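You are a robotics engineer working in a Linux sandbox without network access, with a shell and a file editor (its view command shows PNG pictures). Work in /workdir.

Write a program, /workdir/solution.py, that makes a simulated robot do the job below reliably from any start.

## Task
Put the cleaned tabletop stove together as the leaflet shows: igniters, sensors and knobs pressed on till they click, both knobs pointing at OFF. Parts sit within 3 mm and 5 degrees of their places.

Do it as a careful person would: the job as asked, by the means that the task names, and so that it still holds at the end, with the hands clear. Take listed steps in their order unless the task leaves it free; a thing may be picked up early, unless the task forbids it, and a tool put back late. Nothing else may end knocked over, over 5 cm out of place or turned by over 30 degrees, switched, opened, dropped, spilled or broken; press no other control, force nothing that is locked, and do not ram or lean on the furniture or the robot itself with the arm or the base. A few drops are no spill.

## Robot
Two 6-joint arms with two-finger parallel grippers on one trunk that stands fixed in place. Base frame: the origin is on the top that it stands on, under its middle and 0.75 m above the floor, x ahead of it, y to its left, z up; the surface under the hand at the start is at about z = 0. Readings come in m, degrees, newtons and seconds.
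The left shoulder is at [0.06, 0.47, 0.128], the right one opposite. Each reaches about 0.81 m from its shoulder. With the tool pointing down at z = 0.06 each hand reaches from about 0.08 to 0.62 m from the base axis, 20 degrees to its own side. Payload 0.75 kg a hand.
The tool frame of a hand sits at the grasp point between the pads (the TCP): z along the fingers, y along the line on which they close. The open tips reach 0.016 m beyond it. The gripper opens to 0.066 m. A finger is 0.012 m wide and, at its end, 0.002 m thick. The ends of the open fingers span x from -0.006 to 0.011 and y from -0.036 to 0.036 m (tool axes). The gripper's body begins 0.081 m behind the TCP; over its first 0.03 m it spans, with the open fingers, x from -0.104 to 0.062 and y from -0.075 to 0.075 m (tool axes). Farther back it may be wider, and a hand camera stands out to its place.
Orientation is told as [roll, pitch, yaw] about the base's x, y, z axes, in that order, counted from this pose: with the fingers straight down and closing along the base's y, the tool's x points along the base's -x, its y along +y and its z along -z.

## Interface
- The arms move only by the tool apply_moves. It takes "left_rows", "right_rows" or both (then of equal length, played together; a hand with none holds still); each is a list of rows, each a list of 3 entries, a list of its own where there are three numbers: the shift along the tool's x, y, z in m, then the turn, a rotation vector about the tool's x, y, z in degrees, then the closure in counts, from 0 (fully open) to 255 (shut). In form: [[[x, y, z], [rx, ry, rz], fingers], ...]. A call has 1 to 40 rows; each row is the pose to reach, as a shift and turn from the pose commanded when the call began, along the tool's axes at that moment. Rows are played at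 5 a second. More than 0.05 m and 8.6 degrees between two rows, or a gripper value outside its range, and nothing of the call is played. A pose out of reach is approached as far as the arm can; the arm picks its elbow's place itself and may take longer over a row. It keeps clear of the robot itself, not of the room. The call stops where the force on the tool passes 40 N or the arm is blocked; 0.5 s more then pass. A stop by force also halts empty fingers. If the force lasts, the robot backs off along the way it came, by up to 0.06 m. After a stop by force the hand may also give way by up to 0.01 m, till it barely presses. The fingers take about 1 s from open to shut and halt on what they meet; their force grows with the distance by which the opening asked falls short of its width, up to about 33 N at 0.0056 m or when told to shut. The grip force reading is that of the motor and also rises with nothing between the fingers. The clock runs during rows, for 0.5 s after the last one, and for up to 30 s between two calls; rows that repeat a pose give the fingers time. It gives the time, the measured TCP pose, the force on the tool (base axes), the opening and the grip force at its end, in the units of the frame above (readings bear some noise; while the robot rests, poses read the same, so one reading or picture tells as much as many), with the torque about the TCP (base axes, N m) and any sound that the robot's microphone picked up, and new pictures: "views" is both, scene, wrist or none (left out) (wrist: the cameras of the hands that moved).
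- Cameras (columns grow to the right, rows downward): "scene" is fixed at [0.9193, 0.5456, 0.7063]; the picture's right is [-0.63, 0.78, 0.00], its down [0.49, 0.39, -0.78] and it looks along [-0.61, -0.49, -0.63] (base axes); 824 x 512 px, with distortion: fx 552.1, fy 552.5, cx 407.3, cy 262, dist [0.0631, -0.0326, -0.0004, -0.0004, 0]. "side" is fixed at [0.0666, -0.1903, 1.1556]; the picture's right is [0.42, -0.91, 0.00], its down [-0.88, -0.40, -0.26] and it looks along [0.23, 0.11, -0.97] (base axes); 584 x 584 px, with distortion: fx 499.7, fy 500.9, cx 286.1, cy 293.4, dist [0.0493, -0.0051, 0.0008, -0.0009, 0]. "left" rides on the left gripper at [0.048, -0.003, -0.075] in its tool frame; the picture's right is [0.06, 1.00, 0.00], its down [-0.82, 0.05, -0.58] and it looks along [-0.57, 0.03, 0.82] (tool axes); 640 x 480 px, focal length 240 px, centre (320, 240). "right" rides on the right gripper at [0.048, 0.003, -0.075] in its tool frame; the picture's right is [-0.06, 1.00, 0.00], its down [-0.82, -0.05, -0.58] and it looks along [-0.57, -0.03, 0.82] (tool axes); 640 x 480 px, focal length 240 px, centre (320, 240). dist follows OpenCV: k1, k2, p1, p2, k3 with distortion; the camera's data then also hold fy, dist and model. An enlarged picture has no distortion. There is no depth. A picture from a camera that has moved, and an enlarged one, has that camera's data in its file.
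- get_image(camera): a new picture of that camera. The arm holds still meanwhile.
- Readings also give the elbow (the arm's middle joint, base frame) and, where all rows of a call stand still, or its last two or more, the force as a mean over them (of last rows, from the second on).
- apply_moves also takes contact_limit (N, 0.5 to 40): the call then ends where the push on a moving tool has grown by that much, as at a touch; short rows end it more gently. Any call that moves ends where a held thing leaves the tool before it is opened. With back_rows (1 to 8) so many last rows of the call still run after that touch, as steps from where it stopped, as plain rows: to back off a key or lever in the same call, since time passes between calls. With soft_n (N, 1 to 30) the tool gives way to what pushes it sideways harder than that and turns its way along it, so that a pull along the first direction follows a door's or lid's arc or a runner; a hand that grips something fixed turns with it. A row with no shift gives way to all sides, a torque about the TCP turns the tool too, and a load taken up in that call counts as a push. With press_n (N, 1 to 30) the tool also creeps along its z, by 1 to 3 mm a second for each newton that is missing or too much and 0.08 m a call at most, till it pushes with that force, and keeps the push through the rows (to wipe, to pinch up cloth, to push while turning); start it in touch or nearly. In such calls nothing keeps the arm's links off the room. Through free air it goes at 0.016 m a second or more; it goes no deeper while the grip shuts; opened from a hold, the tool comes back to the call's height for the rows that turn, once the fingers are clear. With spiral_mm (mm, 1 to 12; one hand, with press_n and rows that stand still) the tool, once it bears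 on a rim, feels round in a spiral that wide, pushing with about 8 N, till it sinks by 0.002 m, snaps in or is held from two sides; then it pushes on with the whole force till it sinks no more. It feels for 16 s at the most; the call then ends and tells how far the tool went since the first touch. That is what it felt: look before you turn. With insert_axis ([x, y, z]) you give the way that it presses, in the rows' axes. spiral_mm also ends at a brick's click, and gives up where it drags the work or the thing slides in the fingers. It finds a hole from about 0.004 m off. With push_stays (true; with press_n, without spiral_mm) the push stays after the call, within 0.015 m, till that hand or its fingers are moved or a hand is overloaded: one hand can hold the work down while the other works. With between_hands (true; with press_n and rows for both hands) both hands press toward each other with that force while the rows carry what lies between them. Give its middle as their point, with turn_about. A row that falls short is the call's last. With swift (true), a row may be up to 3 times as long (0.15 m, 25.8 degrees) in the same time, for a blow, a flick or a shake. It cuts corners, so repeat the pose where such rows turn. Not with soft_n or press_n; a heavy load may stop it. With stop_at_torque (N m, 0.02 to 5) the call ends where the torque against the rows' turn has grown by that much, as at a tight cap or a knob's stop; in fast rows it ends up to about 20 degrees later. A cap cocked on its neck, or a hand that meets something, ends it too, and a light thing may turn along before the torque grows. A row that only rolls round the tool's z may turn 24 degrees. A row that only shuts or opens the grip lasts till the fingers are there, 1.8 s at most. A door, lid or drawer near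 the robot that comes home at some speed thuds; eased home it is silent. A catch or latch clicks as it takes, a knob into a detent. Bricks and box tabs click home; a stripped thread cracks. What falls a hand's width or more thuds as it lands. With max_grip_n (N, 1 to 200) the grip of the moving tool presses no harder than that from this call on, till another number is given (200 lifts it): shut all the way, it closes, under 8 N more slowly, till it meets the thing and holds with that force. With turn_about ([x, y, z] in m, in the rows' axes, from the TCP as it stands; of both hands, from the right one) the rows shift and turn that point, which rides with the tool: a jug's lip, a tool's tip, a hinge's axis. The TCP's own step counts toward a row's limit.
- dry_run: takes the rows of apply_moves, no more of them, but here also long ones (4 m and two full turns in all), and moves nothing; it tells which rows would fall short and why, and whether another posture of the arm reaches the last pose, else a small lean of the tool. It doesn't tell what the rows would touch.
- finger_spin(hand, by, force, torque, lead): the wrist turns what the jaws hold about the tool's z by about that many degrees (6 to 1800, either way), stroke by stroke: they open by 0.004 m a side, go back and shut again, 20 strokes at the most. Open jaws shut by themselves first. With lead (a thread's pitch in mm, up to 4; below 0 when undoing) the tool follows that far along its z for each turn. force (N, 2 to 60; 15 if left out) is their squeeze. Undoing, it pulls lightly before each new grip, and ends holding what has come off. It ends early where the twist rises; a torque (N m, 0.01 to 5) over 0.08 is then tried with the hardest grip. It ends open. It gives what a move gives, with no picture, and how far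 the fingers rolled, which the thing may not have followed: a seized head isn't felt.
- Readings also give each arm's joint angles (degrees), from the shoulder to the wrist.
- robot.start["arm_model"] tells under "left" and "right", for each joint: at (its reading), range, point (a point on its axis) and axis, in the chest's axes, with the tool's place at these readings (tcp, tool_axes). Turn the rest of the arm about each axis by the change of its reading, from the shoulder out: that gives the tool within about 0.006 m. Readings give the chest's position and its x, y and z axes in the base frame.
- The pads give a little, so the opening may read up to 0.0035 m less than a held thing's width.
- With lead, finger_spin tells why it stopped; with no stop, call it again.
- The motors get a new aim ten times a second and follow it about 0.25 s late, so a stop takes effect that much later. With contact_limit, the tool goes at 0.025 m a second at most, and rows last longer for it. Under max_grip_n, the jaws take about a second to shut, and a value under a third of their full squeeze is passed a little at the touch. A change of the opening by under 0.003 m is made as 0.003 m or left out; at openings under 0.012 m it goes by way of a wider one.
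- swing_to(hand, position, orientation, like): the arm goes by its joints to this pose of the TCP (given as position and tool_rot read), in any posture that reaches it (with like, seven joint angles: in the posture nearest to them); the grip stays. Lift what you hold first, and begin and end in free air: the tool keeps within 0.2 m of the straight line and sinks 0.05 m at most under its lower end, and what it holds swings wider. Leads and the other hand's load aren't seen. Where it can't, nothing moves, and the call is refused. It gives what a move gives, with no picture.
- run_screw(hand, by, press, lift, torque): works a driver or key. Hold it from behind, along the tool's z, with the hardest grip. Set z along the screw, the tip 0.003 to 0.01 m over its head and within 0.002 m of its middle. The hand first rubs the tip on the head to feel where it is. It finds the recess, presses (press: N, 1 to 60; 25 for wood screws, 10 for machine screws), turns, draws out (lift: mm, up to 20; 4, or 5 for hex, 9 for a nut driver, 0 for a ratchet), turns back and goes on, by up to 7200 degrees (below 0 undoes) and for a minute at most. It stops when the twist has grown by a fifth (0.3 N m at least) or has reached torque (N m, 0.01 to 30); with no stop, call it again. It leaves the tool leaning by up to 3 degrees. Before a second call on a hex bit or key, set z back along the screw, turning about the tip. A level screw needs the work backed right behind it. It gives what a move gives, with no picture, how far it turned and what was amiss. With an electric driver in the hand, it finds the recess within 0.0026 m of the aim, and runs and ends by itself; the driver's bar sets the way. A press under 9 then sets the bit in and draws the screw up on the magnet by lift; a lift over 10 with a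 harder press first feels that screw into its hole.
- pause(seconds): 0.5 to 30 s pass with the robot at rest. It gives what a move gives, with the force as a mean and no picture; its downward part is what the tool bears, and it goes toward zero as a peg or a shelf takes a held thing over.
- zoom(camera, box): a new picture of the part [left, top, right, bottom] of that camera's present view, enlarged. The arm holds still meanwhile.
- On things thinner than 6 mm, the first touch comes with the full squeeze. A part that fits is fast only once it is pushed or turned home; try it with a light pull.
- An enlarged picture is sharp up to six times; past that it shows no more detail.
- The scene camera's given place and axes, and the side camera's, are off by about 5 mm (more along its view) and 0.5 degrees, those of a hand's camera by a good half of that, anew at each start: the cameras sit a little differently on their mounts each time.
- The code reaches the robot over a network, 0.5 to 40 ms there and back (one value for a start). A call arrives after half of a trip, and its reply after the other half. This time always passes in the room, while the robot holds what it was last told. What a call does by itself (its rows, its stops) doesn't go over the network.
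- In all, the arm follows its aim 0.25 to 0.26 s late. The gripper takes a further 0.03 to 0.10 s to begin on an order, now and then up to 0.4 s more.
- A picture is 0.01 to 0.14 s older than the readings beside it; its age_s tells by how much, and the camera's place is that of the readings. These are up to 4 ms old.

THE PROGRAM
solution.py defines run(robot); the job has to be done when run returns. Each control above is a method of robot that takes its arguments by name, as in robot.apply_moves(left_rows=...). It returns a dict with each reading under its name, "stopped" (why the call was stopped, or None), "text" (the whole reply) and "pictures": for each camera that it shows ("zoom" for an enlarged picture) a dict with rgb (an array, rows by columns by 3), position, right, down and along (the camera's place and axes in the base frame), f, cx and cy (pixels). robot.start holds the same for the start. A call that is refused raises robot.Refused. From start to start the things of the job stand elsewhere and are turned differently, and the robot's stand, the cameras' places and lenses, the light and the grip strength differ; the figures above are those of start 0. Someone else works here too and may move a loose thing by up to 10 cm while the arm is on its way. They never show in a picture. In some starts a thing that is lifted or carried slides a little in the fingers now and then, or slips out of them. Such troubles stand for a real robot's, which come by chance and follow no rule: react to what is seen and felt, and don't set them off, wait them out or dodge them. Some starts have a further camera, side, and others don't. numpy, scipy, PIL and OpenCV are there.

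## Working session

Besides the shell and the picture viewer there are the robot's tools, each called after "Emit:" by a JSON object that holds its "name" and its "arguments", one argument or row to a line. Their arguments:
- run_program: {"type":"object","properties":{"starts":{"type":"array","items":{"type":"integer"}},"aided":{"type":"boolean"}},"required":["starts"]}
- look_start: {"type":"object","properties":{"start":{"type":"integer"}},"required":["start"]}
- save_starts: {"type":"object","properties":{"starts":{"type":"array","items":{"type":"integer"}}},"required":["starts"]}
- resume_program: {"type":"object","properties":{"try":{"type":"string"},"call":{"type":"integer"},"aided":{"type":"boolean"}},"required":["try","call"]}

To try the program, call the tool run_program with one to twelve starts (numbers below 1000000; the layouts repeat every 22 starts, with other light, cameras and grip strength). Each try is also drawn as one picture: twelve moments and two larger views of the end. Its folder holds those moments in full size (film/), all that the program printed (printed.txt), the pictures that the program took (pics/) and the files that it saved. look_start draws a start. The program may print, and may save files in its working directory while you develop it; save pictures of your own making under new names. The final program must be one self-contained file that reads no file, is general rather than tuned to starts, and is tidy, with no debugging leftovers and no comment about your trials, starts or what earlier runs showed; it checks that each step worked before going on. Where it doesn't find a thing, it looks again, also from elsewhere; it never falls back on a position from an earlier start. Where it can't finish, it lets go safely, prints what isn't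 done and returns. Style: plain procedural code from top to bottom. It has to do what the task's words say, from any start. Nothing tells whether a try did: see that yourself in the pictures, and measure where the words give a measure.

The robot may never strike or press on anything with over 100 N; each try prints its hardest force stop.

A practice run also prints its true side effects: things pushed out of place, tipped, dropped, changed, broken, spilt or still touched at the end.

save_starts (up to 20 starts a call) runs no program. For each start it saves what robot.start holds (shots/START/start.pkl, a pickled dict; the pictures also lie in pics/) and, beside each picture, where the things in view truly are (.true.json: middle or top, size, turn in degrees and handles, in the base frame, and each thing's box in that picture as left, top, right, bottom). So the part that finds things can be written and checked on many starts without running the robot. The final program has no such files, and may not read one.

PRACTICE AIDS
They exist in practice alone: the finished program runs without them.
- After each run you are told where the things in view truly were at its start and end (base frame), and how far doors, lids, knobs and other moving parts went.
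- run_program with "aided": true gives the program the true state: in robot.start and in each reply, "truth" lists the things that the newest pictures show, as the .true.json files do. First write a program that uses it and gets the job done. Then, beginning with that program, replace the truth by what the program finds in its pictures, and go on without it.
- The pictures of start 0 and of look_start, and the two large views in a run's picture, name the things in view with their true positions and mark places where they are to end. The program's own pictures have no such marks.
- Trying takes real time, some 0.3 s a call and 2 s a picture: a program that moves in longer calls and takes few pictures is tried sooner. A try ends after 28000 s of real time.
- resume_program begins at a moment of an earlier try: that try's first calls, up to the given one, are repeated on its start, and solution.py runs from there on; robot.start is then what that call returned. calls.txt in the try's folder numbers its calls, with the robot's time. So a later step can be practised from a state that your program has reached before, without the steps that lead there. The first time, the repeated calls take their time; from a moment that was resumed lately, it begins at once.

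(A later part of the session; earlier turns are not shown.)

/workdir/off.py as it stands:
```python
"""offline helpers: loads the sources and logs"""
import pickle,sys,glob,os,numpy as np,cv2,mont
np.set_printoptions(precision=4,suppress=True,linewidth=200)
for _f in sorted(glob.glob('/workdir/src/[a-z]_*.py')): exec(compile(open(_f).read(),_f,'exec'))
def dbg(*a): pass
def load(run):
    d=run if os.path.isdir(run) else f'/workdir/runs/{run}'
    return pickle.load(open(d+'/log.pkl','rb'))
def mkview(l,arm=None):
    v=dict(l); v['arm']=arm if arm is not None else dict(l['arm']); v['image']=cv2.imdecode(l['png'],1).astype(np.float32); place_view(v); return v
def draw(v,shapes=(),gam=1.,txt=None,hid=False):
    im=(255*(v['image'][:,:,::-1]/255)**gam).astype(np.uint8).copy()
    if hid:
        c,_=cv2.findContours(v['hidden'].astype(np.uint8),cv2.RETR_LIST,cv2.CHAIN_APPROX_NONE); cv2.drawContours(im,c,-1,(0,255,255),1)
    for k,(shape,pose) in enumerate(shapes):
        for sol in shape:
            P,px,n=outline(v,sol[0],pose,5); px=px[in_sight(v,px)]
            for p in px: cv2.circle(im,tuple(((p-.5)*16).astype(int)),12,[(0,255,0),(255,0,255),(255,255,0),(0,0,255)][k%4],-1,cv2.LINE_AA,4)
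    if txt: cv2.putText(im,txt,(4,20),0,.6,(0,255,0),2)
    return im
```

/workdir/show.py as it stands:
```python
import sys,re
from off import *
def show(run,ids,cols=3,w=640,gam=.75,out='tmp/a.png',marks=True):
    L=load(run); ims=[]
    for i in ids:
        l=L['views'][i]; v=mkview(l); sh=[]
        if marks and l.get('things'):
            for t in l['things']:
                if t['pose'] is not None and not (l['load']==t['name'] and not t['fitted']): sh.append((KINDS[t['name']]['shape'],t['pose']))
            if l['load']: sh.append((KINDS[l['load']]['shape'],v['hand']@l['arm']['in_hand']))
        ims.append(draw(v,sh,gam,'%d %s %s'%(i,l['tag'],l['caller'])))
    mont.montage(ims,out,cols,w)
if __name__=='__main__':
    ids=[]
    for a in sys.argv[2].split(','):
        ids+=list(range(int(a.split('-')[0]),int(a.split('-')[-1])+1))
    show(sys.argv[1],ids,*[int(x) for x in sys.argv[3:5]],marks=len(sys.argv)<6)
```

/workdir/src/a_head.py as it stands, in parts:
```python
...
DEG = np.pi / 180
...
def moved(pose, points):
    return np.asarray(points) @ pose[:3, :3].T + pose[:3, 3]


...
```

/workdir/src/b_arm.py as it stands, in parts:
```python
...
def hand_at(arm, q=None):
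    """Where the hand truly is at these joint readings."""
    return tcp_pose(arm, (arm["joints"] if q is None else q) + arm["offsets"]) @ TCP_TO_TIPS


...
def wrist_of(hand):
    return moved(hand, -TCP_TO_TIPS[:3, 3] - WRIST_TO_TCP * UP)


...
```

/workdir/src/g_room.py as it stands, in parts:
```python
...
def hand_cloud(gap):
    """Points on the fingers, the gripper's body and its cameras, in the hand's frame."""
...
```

Emit:
{"name": "run_program", "arguments": {
  "starts": [1,2,3,4,5,6,7,9,11,13,16,17],
  "aided": true
}}

```text
start 1: the program ran to its end; ended at 1011 s after 636 calls; force stops 0; side effects: none; picture: runs/020_start1/film.png
truly, at the start (base frame, m): drip ring middle [0.515, 0.246, 0.008], turned -101.0 degrees; large burner base middle [0.241, 0.37, 0.014], turned -92.0 degrees; large flame ring middle [0.337, 0.4, 0.008], turned -72.0 degrees; large burner cap middle [0.209, 0.449, 0.007], turned -77.0 degrees; pan support middle [0.27, 0.238, 0.034], turned -94.0 degrees; knob bezel middle [0.226, 0.131, 0.004], turned -89.0 degrees; drip ring middle [0.558, -0.351, 0.008], turned -93.0 degrees; small burner base middle [0.331, -0.475, 0.014], turned -60.0 degrees; small flame ring middle [0.412, -0.354, 0.008], turned -108.0 degrees; small burner cap middle [0.458, -0.509, 0.007], turned -92.0 degrees; pan support middle [0.295, -0.343, 0.034], turned -90.0 degrees; knob bezel middle [0.227, -0.186, 0.004], turned -70.0 degrees; igniter middle [0.231, -0.113, 0.017], turned -144.0 degrees; flame sensor middle [0.218, 0.013, 0.017], turned -150.0 degrees; stove knob middle [0.186, 0.072, 0.013], turned -102.0 degrees; igniter middle [0.234, -0.045, 0.017], turned 144.0 degrees
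truly, at the end (base frame, m): drip ring middle [0.427, 0.036, 0.066], turned -114.0 degrees; large burner base middle [0.428, 0.037, 0.077], turned -149.0 degrees; large flame ring middle [0.427, 0.037, 0.093], turned -148.0 degrees; large burner cap middle [0.427, 0.038, 0.102], turned 118.0 degrees; pan support middle [0.428, 0.035, 0.092], turned -180.0 degrees; knob bezel middle [0.309, 0.037, 0.062], turned -104.0 degrees; drip ring middle [0.427, -0.147, 0.066], turned -66.0 degrees; small burner base middle [0.428, -0.147, 0.077], turned 46.0 degrees; small flame ring middle [0.428, -0.148, 0.093], turned -124.0 degrees; small burner cap middle [0.428, -0.148, 0.102], turned -47.0 degrees; pan support middle [0.428, -0.146, 0.092], turned -90.0 degrees; knob bezel middle [0.309, -0.147, 0.062], turned -56.0 degrees; igniter middle [0.402, -0.119, 0.08], turned -101.0 degrees; flame sensor middle [0.402, 0.009, 0.08], turned -166.0 degrees; stove knob middle [0.31, 0.037, 0.079], turned -90.0 degrees; igniter middle [0.402, 0.065, 0.08], turned 156.0 degrees
drip ring: something has been moved
The stove is put together.

start 2: the program ran to its end; ended at 800 s after 479 calls; force stops 0; side effects: none; picture: runs/020_start2/film.png
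truly, at the start (base frame, m): drip ring middle [0.531, 0.245, 0.008], turned -90.0 degrees; large burner base middle [0.218, 0.376, 0.014], turned -113.0 degrees; large flame ring middle [0.344, 0.271, 0.008], turned -109.0 degrees; large burner cap middle [0.347, 0.501, 0.007], turned -97.0 degrees; pan support middle [0.201, 0.236, 0.034], turned -89.0 degrees; knob bezel middle [0.142, 0.023, 0.004], turned -89.0 degrees; drip ring middle [0.508, -0.352, 0.008], turned -86.0 degrees; small burner base middle [0.241, -0.505, 0.014], turned -103.0 degrees; small flame ring middle [0.37, -0.488, 0.008], turned -118.0 degrees; small burner cap middle [0.48, -0.462, 0.007], turned -87.0 degrees; pan support middle [0.29, -0.36, 0.034], turned -93.0 degrees; knob bezel middle [0.167, -0.239, 0.004], turned -59.0 degrees; igniter middle [0.239, -0.027, 0.017], turned -164.0 degrees; flame sensor middle [0.195, 0.011, 0.017], turned -166.0 degrees; stove knob middle [0.213, 0.069, 0.013], turned -117.0 degrees; igniter middle [0.255, -0.121, 0.017], turned 171.0 degrees
truly, at the end (base frame, m): drip ring middle [0.428, 0.036, 0.066], turned -60.0 degrees; large burner base middle [0.428, 0.036, 0.077], turned -82.0 degrees; large flame ring middle [0.429, 0.036, 0.093], turned -143.0 degrees; large burner cap middle [0.428, 0.036, 0.102], turned -156.0 degrees; pan support middle [0.429, 0.035, 0.092], turned 0.0 degrees; knob bezel middle [0.142, 0.023, 0.004], turned -89.0 degrees; drip ring middle [0.428, -0.146, 0.066], turned -54.0 degrees; small burner base middle [0.428, -0.147, 0.077], turned -12.0 degrees; small flame ring middle [0.428, -0.146, 0.093], turned -103.0 degrees; small burner cap middle [0.429, -0.147, 0.102], turned -41.0 degrees; pan support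 middle [0.429, -0.145, 0.092], turned 0.0 degrees; knob bezel middle [0.167, -0.239, 0.004], turned -59.0 degrees; igniter middle [0.402, 0.065, 0.08], turned 152.0 degrees; flame sensor middle [0.402, 0.009, 0.08], turned 179.0 degrees; stove knob middle [0.213, 0.069, 0.013], turned -117.0 degrees; igniter middle [0.402, -0.119, 0.08], turned 108.0 degrees
large flame ring: stopped in row 13 (left hand): the held thing left the tool; the commanded pose is now the measured one
bezel: the arm fell short
bezel: the arm fell short
bezel: the arm fell short
bezel: the arm fell short
bezel: the arm fell short
bezel: the arm fell short
Stopped: the bezel could not be fitted. Not fitted: bezel, bezel, knob, knob.

start 3: the program ran to its end; ended at 1083 s after 683 calls; force stops 0; side effects: none; picture: runs/020_start3/film.png
truly, at the start (base frame, m): drip ring middle [0.461, 0.146, 0.008], turned -84.0 degrees; large burner base middle [0.142, 0.203, 0.014], turned -73.0 degrees; large flame ring middle [0.332, 0.263, 0.008], turned -89.0 degrees; large burner cap middle [0.277, 0.36, 0.007], turned -121.0 degrees; pan support middle [0.295, 0.133, 0.034], turned -90.0 degrees; knob bezel middle [0.202, 0.025, 0.004], turned -76.0 degrees; drip ring middle [0.535, -0.472, 0.008], turned -85.0 degrees; small burner base middle [0.195, -0.58, 0.014], turned -121.0 degrees; small flame ring middle [0.347, -0.602, 0.008], turned -96.0 degrees; small burner cap middle [0.425, -0.578, 0.007], turned -93.0 degrees; pan support middle [0.27, -0.458, 0.034], turned -88.0 degrees; knob bezel middle [0.126, -0.208, 0.004], turned -69.0 degrees; igniter middle [0.247, -0.123, 0.017], turned 154.0 degrees; flame sensor middle [0.188, -0.084, 0.017], turned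 179.0 degrees; stove knob middle [0.238, -0.046, 0.013], turned -125.0 degrees; igniter middle [0.249, -0.188, 0.017], turned 169.0 degrees
truly, at the end (base frame, m): drip ring middle [0.428, -0.063, 0.066], turned -87.0 degrees; large burner base middle [0.428, -0.063, 0.077], turned 1.0 degrees; large flame ring middle [0.428, -0.063, 0.093], turned -44.0 degrees; large burner cap middle [0.428, -0.064, 0.102], turned 133.0 degrees; pan support middle [0.429, -0.062, 0.092], turned -180.0 degrees; knob bezel middle [0.31, -0.063, 0.062], turned -151.0 degrees; drip ring middle [0.427, -0.248, 0.066], turned -70.0 degrees; small burner base middle [0.428, -0.247, 0.077], turned 13.0 degrees; small flame ring middle [0.428, -0.247, 0.093], turned -59.0 degrees; small burner cap middle [0.428, -0.247, 0.102], turned -50.0 degrees; pan support middle [0.427, -0.248, 0.092], turned -90.0 degrees; knob bezel middle [0.31, -0.247, 0.062], turned -144.0 degrees; igniter middle [0.402, -0.035, 0.08], turned -59.0 degrees; flame sensor middle [0.402, -0.091, 0.08], turned 130.0 degrees; stove knob middle [0.31, -0.063, 0.079], turned -90.0 degrees; igniter middle [0.402, -0.219, 0.08], turned 139.0 degrees
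small flame ring: something has been moved
The stove is put together.

start 4: the program ran to its end; ended at 923 s after 562 calls; force stops 0; side effects: none; picture: runs/020_start4/film.png
truly, at the start (base frame, m): drip ring middle [0.465, 0.233, 0.008], turned -90.0 degrees; large burner base middle [0.17, 0.273, 0.014], turned -74.0 degrees; large flame ring middle [0.327, 0.391, 0.008], turned -84.0 degrees; large burner cap middle [0.271, 0.476, 0.007], turned -72.0 degrees; pan support middle [0.307, 0.241, 0.034], turned -91.0 degrees; knob bezel middle [0.146, 0.042, 0.004], turned -69.0 degrees; drip ring middle [0.508, -0.367, 0.008], turned -102.0 degrees; small burner base middle [0.163, -0.352, 0.014], turned -115.0 degrees; small flame ring middle [0.335, -0.487, 0.008], turned -97.0 degrees; small burner cap middle [0.488, -0.492, 0.007], turned -89.0 degrees; pan support middle [0.285, -0.347, 0.034], turned -86.0 degrees; knob bezel middle [0.21, -0.224, 0.004], turned -99.0 degrees; igniter middle [0.232, -0.023, 0.017], turned 169.0 degrees; flame sensor middle [0.184, -0.027, 0.017], turned -179.0 degrees; stove knob middle [0.223, 0.06, 0.013], turned -159.0 degrees; igniter middle [0.257, -0.126, 0.017], turned -165.0 degrees
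truly, at the end (base frame, m): drip ring middle [0.428, 0.036, 0.066], turned -60.0 degrees; large burner base middle [0.428, 0.036, 0.077], turned -104.0 degrees; large flame ring middle [0.428, 0.037, 0.093], turned -160.0 degrees; large burner cap middle [0.428, 0.036, 0.102], turned -118.0 degrees; pan support middle [0.429, 0.035, 0.092], turned -180.0 degrees; knob bezel middle [0.31, 0.036, 0.062], turned -174.0 degrees; drip ring middle [0.429, -0.146, 0.066], turned -70.0 degrees; small burner base middle [0.428, -0.147, 0.077], turned -144.0 degrees; small flame ring middle [0.428, -0.147, 0.093], turned -81.0 degrees; small burner cap middle [0.429, -0.146, 0.102], turned -44.0 degrees; pan support middle [0.43, -0.146, 0.092], turned 0.0 degrees; knob bezel middle [0.31, -0.147, 0.062], turned -129.0 degrees; igniter middle [0.402, 0.065, 0.08], turned -147.0 degrees; flame sensor middle [0.402, 0.009, 0.08], turned 166.0 degrees; stove knob middle [0.31, 0.037, 0.079], turned -90.0 degrees; igniter middle [0.402, -0.119, 0.08], turned -30.0 degrees
The stove is put together.

start 5: the program ran to its end; ended at 1059 s after 626 calls; force stops 0; side effects: none; picture: runs/020_start5/film.png
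truly, at the start (base frame, m): drip ring middle [0.532, 0.252, 0.008], turned -87.0 degrees; large burner base middle [0.165, 0.312, 0.014], turned -112.0 degrees; large flame ring middle [0.343, 0.353, 0.008], turned -97.0 degrees; large burner cap middle [0.213, 0.476, 0.007], turned -108.0 degrees; pan support middle [0.296, 0.234, 0.034], turned -90.0 degrees; knob bezel middle [0.17, 0.133, 0.004], turned -97.0 degrees; drip ring middle [0.497, -0.346, 0.008], turned -89.0 degrees; small burner base middle [0.22, -0.498, 0.014], turned -90.0 degrees; small flame ring middle [0.427, -0.479, 0.008], turned -89.0 degrees; small burner cap middle [0.509, -0.463, 0.007], turned -66.0 degrees; pan support middle [0.266, -0.361, 0.034], turned -91.0 degrees; knob bezel middle [0.111, -0.122, 0.004], turned -58.0 degrees; igniter middle [0.251, -0.146, 0.017], turned 145.0 degrees; flame sensor middle [0.188, -0.023, 0.017], turned 180.0 degrees; stove knob middle [0.179, 0.058, 0.013], turned -143.0 degrees; igniter middle [0.24, -0.186, 0.017], turned -165.0 degrees
truly, at the end (base frame, m): drip ring middle [0.429, 0.036, 0.066], turned -99.0 degrees; large burner base middle [0.428, 0.036, 0.077], turned -173.0 degrees; large flame ring middle [0.428, 0.036, 0.093], turned 158.0 degrees; large burner cap middle [0.428, 0.036, 0.102], turned -33.0 degrees; pan support middle [0.428, 0.036, 0.092], turned 91.0 degrees; knob bezel middle [0.31, 0.036, 0.062], turned -22.0 degrees; drip ring middle [0.429, -0.147, 0.066], turned -87.0 degrees; small burner base middle [0.428, -0.147, 0.077], turned -84.0 degrees; small flame ring middle [0.428, -0.147, 0.093], turned -104.0 degrees; small burner cap middle [0.428, -0.146, 0.102], turned -5.0 degrees; pan support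 middle [0.428, -0.147, 0.092], turned -89.0 degrees; knob bezel middle [0.31, -0.147, 0.062], turned -148.0 degrees; igniter middle [0.402, 0.065, 0.08], turned 158.0 degrees; flame sensor middle [0.402, 0.009, 0.08], turned 165.0 degrees; stove knob middle [0.31, 0.037, 0.079], turned -90.0 degrees; igniter middle [0.402, -0.119, 0.08], turned -44.0 degrees
The stove is put together.

start 6: the program ran to its end; ended at 927 s after 579 calls; force stops 0; side effects: none; picture: runs/020_start6/film.png
truly, at the start (base frame, m): drip ring middle [0.465, 0.15, 0.008], turned -78.0 degrees; large burner base middle [0.159, 0.274, 0.014], turned -80.0 degrees; large flame ring middle [0.336, 0.265, 0.008], turned -90.0 degrees; large burner cap middle [0.325, 0.345, 0.007], turned -113.0 degrees; pan support middle [0.278, 0.138, 0.034], turned -94.0 degrees; knob bezel middle [0.182, 0.016, 0.004], turned -97.0 degrees; drip ring middle [0.433, -0.428, 0.008], turned -92.0 degrees; small burner base middle [0.175, -0.597, 0.014], turned -106.0 degrees; small flame ring middle [0.372, -0.604, 0.008], turned -96.0 degrees; small burner cap middle [0.454, -0.55, 0.007], turned -93.0 degrees; pan support middle [0.271, -0.455, 0.034], turned -88.0 degrees; knob bezel middle [0.184, -0.333, 0.004], turned -81.0 degrees; igniter middle [0.251, -0.12, 0.017], turned 177.0 degrees; flame sensor middle [0.189, -0.16, 0.017], turned -172.0 degrees; stove knob middle [0.22, -0.056, 0.013], turned -95.0 degrees; igniter middle [0.235, -0.176, 0.017], turned -179.0 degrees
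truly, at the end (base frame, m): drip ring middle [0.427, -0.063, 0.066], turned -79.0 degrees; large burner base middle [0.428, -0.063, 0.077], turned -20.0 degrees; large flame ring middle [0.428, -0.063, 0.093], turned -44.0 degrees; large burner cap middle [0.428, -0.063, 0.102], turned 127.0 degrees; pan support middle [0.427, -0.062, 0.092], turned 179.0 degrees; knob bezel middle [0.31, -0.063, 0.062], turned -157.0 degrees; drip ring middle [0.428, -0.247, 0.066], turned -79.0 degrees; small burner base middle [0.428, -0.247, 0.077], turned 30.0 degrees; small flame ring middle [0.429, -0.247, 0.093], turned -66.0 degrees; small burner cap middle [0.429, -0.247, 0.102], turned -63.0 degrees; pan support middle [0.427, -0.248, 0.092], turned -90.0 degrees; knob bezel middle [0.31, -0.247, 0.062], turned -111.0 degrees; igniter middle [0.402, -0.035, 0.08], turned -102.0 degrees; flame sensor middle [0.402, -0.275, 0.08], turned 136.0 degrees; stove knob middle [0.31, -0.063, 0.079], turned -90.0 degrees; igniter middle [0.402, -0.219, 0.08], turned 121.0 degrees
The stove is put together.

start 7: the program ran to its end; ended at 923 s after 577 calls; force stops 0; side effects: none; picture: runs/020_start7/film.png
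truly, at the start (base frame, m): drip ring middle [0.505, 0.203, 0.008], turned -81.0 degrees; large burner base middle [0.142, 0.191, 0.014], turned -56.0 degrees; large flame ring middle [0.325, 0.318, 0.008], turned -96.0 degrees; large burner cap middle [0.302, 0.424, 0.007], turned -101.0 degrees; pan support middle [0.306, 0.195, 0.034], turned -89.0 degrees; knob bezel middle [0.143, 0.046, 0.004], turned -79.0 degrees; drip ring middle [0.491, -0.403, 0.008], turned -82.0 degrees; small burner base middle [0.19, -0.554, 0.014], turned -73.0 degrees; small flame ring middle [0.335, -0.551, 0.008], turned -88.0 degrees; small burner cap middle [0.506, -0.547, 0.007], turned -105.0 degrees; pan support middle [0.261, -0.409, 0.034], turned -92.0 degrees; knob bezel middle [0.225, -0.288, 0.004], turned -75.0 degrees; igniter middle [0.192, -0.03, 0.017], turned -172.0 degrees; flame sensor middle [0.17, -0.098, 0.017], turned -154.0 degrees; stove knob middle [0.221, 0.017, 0.013], turned -118.0 degrees; igniter middle [0.227, -0.082, 0.017], turned 153.0 degrees
truly, at the end (base frame, m): drip ring middle [0.428, -0.013, 0.066], turned -83.0 degrees; large burner base middle [0.428, -0.013, 0.077], turned -56.0 degrees; large flame ring middle [0.428, -0.013, 0.093], turned -82.0 degrees; large burner cap middle [0.428, -0.012, 0.102], turned -161.0 degrees; pan support middle [0.429, -0.014, 0.092], turned 0.0 degrees; knob bezel middle [0.31, -0.013, 0.062], turned -20.0 degrees; drip ring middle [0.427, -0.198, 0.066], turned -86.0 degrees; small burner base middle [0.428, -0.197, 0.077], turned -38.0 degrees; small flame ring middle [0.428, -0.197, 0.093], turned -58.0 degrees; small burner cap middle [0.427, -0.197, 0.102], turned -47.0 degrees; pan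 support middle [0.427, -0.198, 0.092], turned -90.0 degrees; knob bezel middle [0.31, -0.197, 0.062], turned -90.0 degrees; igniter middle [0.402, 0.015, 0.08], turned -159.0 degrees; flame sensor middle [0.402, -0.041, 0.08], turned -174.0 degrees; stove knob middle [0.31, -0.013, 0.079], turned -90.0 degrees; igniter middle [0.402, -0.169, 0.08], turned 33.0 degrees
The stove is put together.

start 9: the program ran to its end; ended at 546 s after 337 calls; force stops 0; side effects: none; picture: runs/020_start9/film.png
truly, at the start (base frame, m): drip ring middle [0.501, 0.139, 0.008], turned -95.0 degrees; large burner base middle [0.118, 0.136, 0.014], turned -91.0 degrees; large flame ring middle [0.338, 0.264, 0.008], turned -82.0 degrees; large burner cap middle [0.342, 0.363, 0.007], turned -109.0 degrees; pan support middle [0.295, 0.133, 0.034], turned -90.0 degrees; knob bezel middle [0.173, -0.005, 0.004], turned -81.0 degrees; drip ring middle [0.455, -0.434, 0.008], turned -86.0 degrees; small burner base middle [0.178, -0.584, 0.014], turned -116.0 degrees; small flame ring middle [0.338, -0.589, 0.008], turned -87.0 degrees; small burner cap middle [0.559, -0.568, 0.007], turned -123.0 degrees; pan support middle [0.28, -0.456, 0.034], turned -88.0 degrees; knob bezel middle [0.223, -0.342, 0.004], turned -90.0 degrees; igniter middle [0.196, -0.176, 0.017], turned -179.0 degrees; flame sensor middle [0.191, -0.135, 0.017], turned -169.0 degrees; stove knob middle [0.185, -0.081, 0.013], turned -121.0 degrees; igniter middle [0.228, -0.167, 0.017], turned 172.0 degrees
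truly, at the end (base frame, m): drip ring middle [0.429, -0.063, 0.066], turned -96.0 degrees; large burner base middle [0.128, 0.135, 0.014], turned -90.0 degrees; large flame ring middle [0.338, 0.264, 0.008], turned -82.0 degrees; large burner cap middle [0.342, 0.363, 0.007], turned -109.0 degrees; pan support middle [0.295, 0.133, 0.034], turned -90.0 degrees; knob bezel middle [0.173, -0.005, 0.004], turned -81.0 degrees; drip ring middle [0.429, -0.247, 0.066], turned -44.0 degrees; small burner base middle [0.178, -0.584, 0.014], turned -116.0 degrees; small flame ring middle [0.338, -0.589, 0.008], turned -87.0 degrees; small burner cap middle [0.559, -0.568, 0.007], turned -123.0 degrees; pan support middle [0.28, -0.456, 0.034], turned -88.0 degrees; knob bezel middle [0.223, -0.342, 0.004], turned -90.0 degrees; igniter middle [0.402, -0.219, 0.08], turned -105.0 degrees; flame sensor middle [0.402, -0.091, 0.08], turned 178.0 degrees; stove knob middle [0.185, -0.081, 0.013], turned -121.0 degrees; igniter middle [0.402, -0.035, 0.08], turned -97.0 degrees
large burner base: it would not go in
large burner base: the arm fell short
large burner base: the arm fell short
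large burner base: the arm fell short
large burner base: the arm fell short
large burner base: the arm fell short
Stopped: the large burner base could not be fitted. Not fitted: large burner base, small burner base, large flame ring, small flame ring, large burner cap, small burner cap, pan support, pan support, bezel, bezel, knob, knob.

start 11: the program ran to its end; ended at 949 s after 577 calls; force stops 0; side effects: none; picture: runs/020_start11/film.png
truly, at the start (base frame, m): drip ring middle [0.455, 0.241, 0.008], turned -85.0 degrees; large burner base middle [0.257, 0.412, 0.014], turned -99.0 degrees; large flame ring middle [0.354, 0.375, 0.008], turned -88.0 degrees; large burner cap middle [0.344, 0.46, 0.007], turned -110.0 degrees; pan support middle [0.273, 0.243, 0.034], turned -86.0 degrees; knob bezel middle [0.203, 0.106, 0.004], turned -59.0 degrees; drip ring middle [0.462, -0.325, 0.008], turned -91.0 degrees; small burner base middle [0.13, -0.338, 0.014], turned -100.0 degrees; small flame ring middle [0.331, -0.474, 0.008], turned -66.0 degrees; small burner cap middle [0.46, -0.476, 0.007], turned -94.0 degrees; pan support middle [0.301, -0.351, 0.034], turned -91.0 degrees; knob bezel middle [0.229, -0.19, 0.004], turned -81.0 degrees; igniter middle [0.25, -0.048, 0.017], turned 165.0 degrees; flame sensor middle [0.171, -0.036, 0.017], turned 154.0 degrees; stove knob middle [0.212, 0.022, 0.013], turned -129.0 degrees; igniter middle [0.218, -0.039, 0.017], turned 171.0 degrees
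truly, at the end (base frame, m): drip ring middle [0.428, 0.036, 0.066], turned -97.0 degrees; large burner base middle [0.428, 0.037, 0.077], turned -174.0 degrees; large flame ring middle [0.428, 0.037, 0.093], turned -163.0 degrees; large burner cap middle [0.428, 0.036, 0.102], turned -169.0 degrees; pan support middle [0.427, 0.035, 0.092], turned 90.0 degrees; knob bezel middle [0.311, 0.036, 0.062], turned -4.0 degrees; drip ring middle [0.429, -0.147, 0.066], turned -66.0 degrees; small burner base middle [0.428, -0.147, 0.077], turned -159.0 degrees; small flame ring middle [0.428, -0.148, 0.093], turned -51.0 degrees; small burner cap middle [0.429, -0.147, 0.102], turned -48.0 degrees; pan support middle [0.429, -0.147, 0.092], turned -90.0 degrees; knob bezel middle [0.311, -0.147, 0.062], turned -64.0 degrees; igniter middle [0.402, -0.119, 0.08], turned -45.0 degrees; flame sensor middle [0.402, 0.009, 0.08], turned 138.0 degrees; stove knob middle [0.31, 0.037, 0.079], turned -90.0 degrees; igniter middle [0.402, 0.065, 0.08], turned 127.0 degrees
The stove is put together.

start 13: the program ran to its end; ended at 963 s after 607 calls; force stops 0; side effects: none; picture: runs/020_start13/film.png
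truly, at the start (base frame, m): drip ring middle [0.502, 0.139, 0.008], turned -95.0 degrees; large burner base middle [0.217, 0.276, 0.014], turned -86.0 degrees; large flame ring middle [0.336, 0.26, 0.008], turned -93.0 degrees; large burner cap middle [0.282, 0.395, 0.007], turned -62.0 degrees; pan support middle [0.281, 0.137, 0.034], turned -87.0 degrees; knob bezel middle [0.178, 0.022, 0.004], turned -66.0 degrees; drip ring middle [0.48, -0.458, 0.008], turned -97.0 degrees; small burner base middle [0.181, -0.598, 0.014], turned -69.0 degrees; small flame ring middle [0.431, -0.581, 0.008], turned -120.0 degrees; small burner cap middle [0.51, -0.592, 0.007], turned -59.0 degrees; pan support middle [0.27, -0.454, 0.034], turned -96.0 degrees; knob bezel middle [0.121, -0.211, 0.004], turned -114.0 degrees; igniter middle [0.236, -0.209, 0.017], turned 166.0 degrees; flame sensor middle [0.195, -0.164, 0.017], turned 171.0 degrees; stove knob middle [0.189, -0.068, 0.013], turned -94.0 degrees; igniter middle [0.204, -0.213, 0.017], turned -179.0 degrees
truly, at the end (base frame, m): drip ring middle [0.427, -0.063, 0.066], turned -95.0 degrees; large burner base middle [0.428, -0.063, 0.077], turned -131.0 degrees; large flame ring middle [0.427, -0.063, 0.093], turned -47.0 degrees; large burner cap middle [0.428, -0.063, 0.102], turned -166.0 degrees; pan support middle [0.426, -0.062, 0.092], turned 180.0 degrees; knob bezel middle [0.31, -0.063, 0.062], turned -140.0 degrees; drip ring middle [0.429, -0.248, 0.066], turned -37.0 degrees; small burner base middle [0.428, -0.247, 0.077], turned 52.0 degrees; small flame ring middle [0.428, -0.248, 0.093], turned -89.0 degrees; small burner cap middle [0.427, -0.248, 0.102], turned 52.0 degrees; pan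 support middle [0.427, -0.248, 0.092], turned -90.0 degrees; knob bezel middle [0.31, -0.247, 0.062], turned 170.0 degrees; igniter middle [0.402, -0.035, 0.08], turned -104.0 degrees; flame sensor middle [0.402, -0.275, 0.08], turned 133.0 degrees; stove knob middle [0.31, -0.063, 0.079], turned -90.0 degrees; igniter middle [0.402, -0.219, 0.08], turned 105.0 degrees
small burner cap: something has been moved
The stove is put together.

start 16: the program ran to its end; ended at 205 s after 100 calls; force stops 0; side effects: none; picture: runs/020_start16/film.png
truly, at the start (base frame, m): drip ring middle [0.417, 0.188, 0.008], turned -88.0 degrees; large burner base middle [0.186, 0.317, 0.014], turned -91.0 degrees; large flame ring middle [0.293, 0.315, 0.008], turned -102.0 degrees; large burner cap middle [0.235, 0.41, 0.007], turned -75.0 degrees; pan support middle [0.213, 0.193, 0.034], turned -90.0 degrees; knob bezel middle [0.083, 0.042, 0.004], turned -98.0 degrees; drip ring middle [0.415, -0.393, 0.008], turned -90.0 degrees; small burner base middle [0.215, -0.516, 0.014], turned -116.0 degrees; small flame ring middle [0.298, -0.52, 0.008], turned -120.0 degrees; small burner cap middle [0.376, -0.509, 0.007], turned -87.0 degrees; pan support middle [0.245, -0.393, 0.034], turned -90.0 degrees; knob bezel middle [0.125, -0.277, 0.004], turned -80.0 degrees; igniter middle [0.184, -0.007, 0.017], turned -149.0 degrees; flame sensor middle [0.178, -0.045, 0.017], turned -178.0 degrees; stove knob middle [0.125, -0.028, 0.013], turned -117.0 degrees; igniter middle [0.153, -0.095, 0.017], turned 152.0 degrees
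truly, at the end (base frame, m): drip ring middle [0.417, 0.188, 0.008], turned -88.0 degrees; large burner base middle [0.186, 0.317, 0.014], turned -91.0 degrees; large flame ring middle [0.293, 0.315, 0.008], turned -102.0 degrees; large burner cap middle [0.235, 0.41, 0.007], turned -75.0 degrees; pan support middle [0.213, 0.193, 0.034], turned -90.0 degrees; knob bezel middle [0.083, 0.042, 0.004], turned -98.0 degrees; drip ring middle [0.415, -0.393, 0.008], turned -90.0 degrees; small burner base middle [0.215, -0.516, 0.014], turned -116.0 degrees; small flame ring middle [0.298, -0.52, 0.008], turned -120.0 degrees; small burner cap middle [0.376, -0.509, 0.007], turned -87.0 degrees; pan support middle [0.245, -0.393, 0.034], turned -90.0 degrees; knob bezel middle [0.125, -0.277, 0.004], turned -80.0 degrees; igniter middle [0.184, -0.007, 0.017], turned -149.0 degrees; flame sensor middle [0.352, -0.041, 0.08], turned 132.0 degrees; stove knob middle [0.125, -0.028, 0.013], turned -117.0 degrees; igniter middle [0.153, -0.095, 0.017], turned 152.0 degrees
flame sensor: the arm fell short
flame sensor: the arm fell short
flame sensor: the arm fell short
flame sensor: the arm fell short
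flame sensor: the arm fell short
flame sensor: the arm fell short
flame sensor: the arm fell short
flame sensor: the arm fell short
flame sensor: the arm fell short
Stopped: the flame sensor could not be fitted. Not fitted: flame sensor, igniter, igniter, drip ring, drip ring, large burner base, small burner base, large flame ring, small flame ring, large burner cap, small burner cap, pan support, pan support, bezel, bezel, knob, knob.

start 17: the program crashed; ended at 149 s after 63 calls; force stops 0; side effects: none; picture: runs/020_start17/film.png
truly, at the start (base frame, m): drip ring middle [0.409, 0.251, 0.008], turned -88.0 degrees; large burner base middle [0.105, 0.248, 0.014], turned -125.0 degrees; large flame ring middle [0.277, 0.37, 0.008], turned -94.0 degrees; large burner cap middle [0.242, 0.475, 0.007], turned -94.0 degrees; pan support middle [0.245, 0.233, 0.034], turned -90.0 degrees; knob bezel middle [0.121, 0.145, 0.004], turned -94.0 degrees; drip ring middle [0.46, -0.345, 0.008], turned -90.0 degrees; small burner base middle [0.265, -0.505, 0.014], turned -101.0 degrees; small flame ring middle [0.368, -0.469, 0.008], turned -97.0 degrees; small burner cap middle [0.482, -0.462, 0.007], turned -105.0 degrees; pan support middle [0.225, -0.356, 0.034], turned -83.0 degrees; knob bezel middle [0.074, -0.142, 0.004], turned -119.0 degrees; igniter middle [0.189, -0.002, 0.017], turned -163.0 degrees; flame sensor middle [0.126, -0.004, 0.017], turned -147.0 degrees; stove knob middle [0.188, 0.055, 0.013], turned -115.0 degrees; igniter middle [0.187, -0.045, 0.017], turned 174.0 degrees
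truly, at the end (base frame, m): drip ring middle [0.409, 0.251, 0.008], turned -88.0 degrees; large burner base middle [0.105, 0.248, 0.014], turned -125.0 degrees; large flame ring middle [0.277, 0.37, 0.008], turned -94.0 degrees; large burner cap middle [0.242, 0.475, 0.007], turned -94.0 degrees; pan support middle [0.245, 0.233, 0.034], turned -90.0 degrees; knob bezel middle [0.121, 0.145, 0.004], turned -94.0 degrees; drip ring middle [0.46, -0.345, 0.008], turned -90.0 degrees; small burner base middle [0.265, -0.505, 0.014], turned -101.0 degrees; small flame ring middle [0.368, -0.469, 0.008], turned -97.0 degrees; small burner cap middle [0.482, -0.462, 0.007], turned -105.0 degrees; pan support middle [0.225, -0.356, 0.034], turned -83.0 degrees; knob bezel middle [0.074, -0.142, 0.004], turned -119.0 degrees; igniter middle [0.189, -0.002, 0.017], turned -163.0 degrees; flame sensor middle [0.126, -0.004, 0.017], turned -147.0 degrees; stove knob middle [0.188, 0.055, 0.013], turned -115.0 degrees; igniter middle [0.187, -0.045, 0.017], turned 174.0 degrees
flame sensor: the arm fell short
flame sensor: the arm fell short
flame sensor: the arm fell short
flame sensor: the arm fell short
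flame sensor: the arm fell short
flame sensor: the arm fell short
Stopped: the flame sensor could not be fitted. Not fitted: flame sensor, flame sensor, igniter, igniter, drip ring, drip ring, large burner base, small burner base, large flame ring, small flame ring, large burner cap, small burner cap, pan support, pan support, bezel, bezel, knob, knob.
Traceback (most recent call last):
  File "solution.py", line 1137, in run
    try: _run(_Spy(robot))
         ~~~~^^^^^^^^^^^^^
  File "solution.py", line 1100, in run
    carry(world, arm, parking_pose(arm))
    ~~~~~^^^^^^^^^^^^^^^^^^^^^^^^^^^^^^^
  File "solution.py", line 837, in carry
    follow(arm, [hand for a, b in zip(corners, corners[1:]) for hand in arc(arm, a, b) + [b]])
    ~~~~~~^^^^^^^^^^^^^^^^^^^^^^^^^^^^^^^^^^^^^^^^^^^^^^^^^^^^^^^^^^^^^^^^^^^^^^^^^^^^^^^^^^^^
  File "solution.py", line 206, in follow
    play(arm, aims + aims[-1:] * rest)
    ~~~~^^^^^^^^^^^^^^^^^^^^^^^^^^^^^^
  File "solution.py", line 194, in play
    order(arm, "apply_moves", **{arm["name"] + "_rows": rows}, views="none")
    ~~~~~^^^^^^^^^^^^^^^^^^^^^^^^^^^^^^^^^^^^^^^^^^^^^^^^^^^^^^^^^^^^^^^^^^^
  File "solution.py", line 181, in order
    raise Trouble(reply["stopped"] or "the arm fell short")
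<run_path>.Trouble: the arm fell short
```

```bash
cd /workdir; for s in 2 9 16 17; do echo == $s; grep -m2 'reply.*reach' runs/020_start$s/dbg.txt | cut -c1-330; done; grep -A14 '== large burner base' runs/020_start9/dbg.txt | head -16| cut -c1-120;  grep 'rests\|in hand' runs/020_start9/dbg.txt | tail -16 | cut -c1-110; grep -B3 -A12 'left the tool' runs/020_start2/dbg.txt | cut -c1-130 | head -18
```

```text
== 2
472    reply: None None ["left hand out of reach, approached as far as the arm can: row 27 (row 27: the arm would meet the robot's body; short by 0.005 m and 1.0 degrees)"]
473    reply: None None ["left hand out of reach, approached as far as the arm can: row 3 (row 3: the arm would meet the robot's body; short by 0.008 m and 1.0 degrees)"]
== 9
331    reply: None None ["right hand out of reach, approached as far as the arm can: row 6 (row 6: the arm would meet the robot's body; short by 0.008 m and 5.0 degrees)"]
332    reply: None None ["right hand out of reach, approached as far as the arm can: row 1 (row 1: the arm would meet the robot's body; short by 0.01 m and 1.0 degrees)"]
== 16
60    reply: None None ["right hand out of reach, approached as far as the arm can: row 3 (row 3: the arm would meet the robot's body; short by 0.005 m and 0.0 degrees)"]
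61    reply: None None ["right hand out of reach, approached as far as the arm can: row 1 (row 1: the arm would meet the robot's body; short by 0.027 m and 2.0 degrees)"]
== 17
56    reply: None None ["right hand out of reach, approached as far as the arm can: row 30 (row 30: the arm would meet the robot's body; short by 0.003 m and 0.0 degrees)"]
57    reply: None None ["right hand out of reach, approached as far as the arm can: row 1 (row 1: the arm would meet the robot's body; short by 0.009 m and 1.0 degrees)"]
217 == large burner base right 4.9 pitch -36 [0.123 0.14  0.   ]
220 lost large burner base 50 0.2966101694915254 [0.123 0.14  0.   ]
220 found large burner base 50 0.79 [0.127 0.142 0.001]
224 lowered 2 [ 0.5 -1.3 -0.3] [-1.3 -0.8  0. ]
225 gap 0.0549 0.0547 32.7
227 in hand 52 0.6 7 [-5.6  0.2  6.2] [-0.023 -0.223 -0.191] 0.0549
230 lowered 3 [ 1.2 -0.9  0.2] [-1.1 -0.3 -0.6]
231   sink [ 0.7 -0.8 19.2] 0.5
232   sink [-0.1 -1.2 17.5] 0.1
233   sink [ 0.9 -0.4 17.5] 0.4
234   sink [ 1.3  0.5 17.8] 0.6
235   sink [-0.  -0.5 15.6] 0.4
236   sink [ 0.3 -0.6 13.8] 2.0
237   sink [ 1.   0.1 13.5] 5.0
238 rests [ 1.3  0.7 13.1] 8.0 -0.1
--
240 in hand 53 0.65 1 [-0.176  0.018 -0.182] [0.  1.6 0.1] 0.0549
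248 rests [ 3.6  0.  13.3] 8.5 0.4
250 in hand 54 0.64 1 [-0. -0. -0.] [-0.007  0.054  0.066] 0.0549
258 rests [ 2.   0.  13.4] 6.8 0.6
260 in hand 55 0.67 1 [-0.067 -0.007 -0.107] [0.  0.8 0. ] 0.0549
269 rests [ 1.4  1.3 13.6] 8.8 2.1
271 in hand 56 0.64 1 [-0.177  0.031 -0.195] [-0.1  1.8  0.1] 0.0549
280 rests [ 3.8  1.1 13.5] 11.5 1.0
282 in hand 57 0.65 1 [ 0. -0. -0.] [ 0.033 -0.185 -0.045] 0.0549
291 rests [ 1.6 -1.  14.1] 8.5 0.0
293 in hand 58 0.64 1 [ 0.  0. -0.] [0. 0. 0.] 0.0549
301 rests [ 2.5  0.7 13.6] 9.0 0.0
303 in hand 59 0.65 1 [-0.114  0.012 -0.049] [0.  0.9 0.1] 0.0549
312 rests [ 2.  -0.  13.8] 8.7 0.3
314 in hand 60 0.61 1 [ 0.01  -0.029 -0.543] [0.  1.7 0.1] 0.0549
327 rests [ 5.   1.  -1.4] 7.1 -0.5
290 == large flame ring left 1.1 pitch -16 [0.353 0.27  0.002]
299 lowered 3 [ 0.03  -0.187  0.356] [ 0.8 -0.1  0.2]
300 gap 0.0551 0.0547 31.4
301    reply: stopped in row 13 (left hand): the held thing left the tool; the commanded pose is now the measured one thud []
301 TROUBLE large flame ring stopped in row 13 (left hand): the held thing left the tool; the commanded pose is now the measured o
306 lost large flame ring 59 0.0 [0.356 0.27  0.002]
306 found large flame ring 59 1.0 [0.407 0.174 0.   ]
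306 == large flame ring left 1.1 pitch -16 [0.407 0.174 0.   ]
314 lowered 4 [-0.3   -0.137 -0.157] [ 0.318 -0.017  0.12 ]
315 gap 0.0548 0.0547 30.8
317 in hand 62 0.86 1 [0.27  0.266 0.324] [-0.05  -0.226  0.119] 0.0548
322 lowered 5 [ 0.474  0.558 -0.191] [ 0.453  0.457 -0.119]
323   sink [0.1 0.7 5.8] 0.3
324   sink [1.2 0.2 2.3] -0.7
325   sink [1.4 0.4 0.4] 0.3
326   sink [1.4 0.2 0.1] 5.7
327 rests [ 1.4  0.  -0.1] 10.6 0.0
```

```bash
cd /workdir && python3 - <<'E'
from off import *
for s,c in ((2,472),(9,331),(16,60),(17,56)):
    L=load('020_start%d'%s); 
    for m in L['moves']:
        if m['call'] in(c,c+1):
            n=m['name']; arm=dict(shoulder=np.array([.06,.47*(1 if n=='left' else -1),.128]),offsets=np.zeros(6)); h=hand_at(arm,m['joints']); P=moved(h,hand_cloud(.03)); r=np.hypot(P[:,0],P[:,1])
            print(s,n,'tip',h[:3,3].round(3),'wrist',wrist_of(h).round(3),m['reply'][n+'_tool_rot'],(m['joints']/DEG).round(0),'nearest',P[r.argmin()].round(3),r.min().round(3))
E
grep -h 'in hand' runs/020*/dbg.txt | tr -d '[]' | awk '{if ($5<0.6||$7^2+$8^2+$9^2>9||$11^2>9) print}' | cut -c1-90 | head -20; python3 show.py 020_start9 49-53,60 3 560
```

```text
2 left tip [0.158 0.034 0.088] wrist [0.161 0.046 0.304] [1.5, -4.1, -125.9] [-77.  18.  90.  -2.  68.  50.] nearest [ 0.066 -0.027  0.244] 0.072
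2 left tip [0.159 0.031 0.09 ] wrist [0.16  0.045 0.306] [2.1, -4.3, -125.9] [-77.  18.  89.  -2.  68.  50.] nearest [ 0.066 -0.029  0.247] 0.072
9 right tip [0.12  0.137 0.069] wrist [0.181 0.044 0.254] [-1.7, -32.2, 126.7] [ 77.  39.  64.  28.  57. -61.] nearest [0.082 0.053 0.187] 0.098
9 right tip [0.12  0.138 0.073] wrist [0.181 0.043 0.257] [-2.2, -32.5, 126.9] [ 77.  39.  64.  28.  57. -61.] nearest [0.074 0.064 0.199] 0.098
16 right tip [ 0.185 -0.04   0.049] wrist [ 0.162 -0.034  0.264] [-5.9, 1.2, 97.7] [ 77.  23.  90.  -6.  66. -18.] nearest [ 0.091 -0.009  0.166] 0.091
16 right tip [ 0.185 -0.04   0.049] wrist [ 0.162 -0.034  0.264] [-5.9, 1.3, 97.7] [ 77.  23.  90.  -7.  66. -18.] nearest [ 0.09  -0.009  0.166] 0.091
17 right tip [0.123 0.005 0.095] wrist [ 0.154 -0.071  0.295] [-3.4, -22.9, 121.7] [ 77.  14.  97.  17.  51. -53.] nearest [ 0.05  -0.035  0.19 ] 0.061
17 right tip [0.122 0.004 0.094] wrist [ 0.154 -0.071  0.294] [-3.3, -22.9, 121.7] [ 77.  14.  97.  18.  51. -53.] nearest [ 0.05  -0.036  0.189] 0.062
152 in hand 37 0.72 1 -2.  -1.1  2.8  1.2 -0.2  0.  0.0109
189 in hand 44 0.84 7 -3.   0.1 -0.3 -0.9 -0.3 -0.  0.0022
218 in hand 48 0.62 7 -3.3 -1.4  1.9 -0.096 -0.005  0.624 0.0022
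247 in hand 52 0.52 7 -2.3  0.4  4.6  0.615 -0.165 -0.355 0.0549
256 in hand 53 0.53 7 -0.308 -0.058  0.204 0.3 2.9 0.4 0.0547
267 in hand 54 0.54 7 -0.175 -0.023  0.313 -0.  -0.2  0.7 0.0547
280 in hand 55 0.48 7  0.026  0.021 -0.3   0.3 1.9 0.1 0.0547
290 in hand 56 0.47 7 -0.047 -0.054  0.118 -0.11  -0.097  0.66  0.0547
299 in hand 57 0.49 7 -0.015  0.085 -0.034 0.451 0.137 0.384 0.0547
389 in hand 69 0.51 7  0.1 -0.9  0.5 -0.172 -0.258 -0.121 0.0426
191 in hand 42 0.9 7 -3.1 -0.  -1.3 -1.8 -0.2 -0.4 0.002
219 in hand 46 0.53 7 -3.7  0.4  5.8 -2.5 -2.1  1.6 0.0025
248 in hand 50 0.47 7 -0.8 -0.4  1.6  1.5  1.7 -1.  0.0548
526 in hand 90 0.92 1 -0.5 -0.1  3.7 -0.021  0.547 -0.359 0.009
226 in hand 50 0.6 1 -2.   1.4  4.2  0.447  0.198 -0.622 0.0544
73 in hand 28 0.71 1 -0.8 -1.2 -0.2  2.9 -4.1 -0.2 0.011
243 in hand 51 0.57 7  0.3 -0.   1.8  2.5 -0.8 -1.2 0.0548
65 in hand 26 0.7 7 -3.1 -0.7  1.4  0.105 -0.148  0.139 0.0109
122 in hand 34 0.66 7 -1.2 -1.   3.7 -0.346  0.086  0.145 0.0109
160 in hand 39 0.68 1  1.2 -0.5 -3.1  1.6 -2.1 -0.7 0.0109
```

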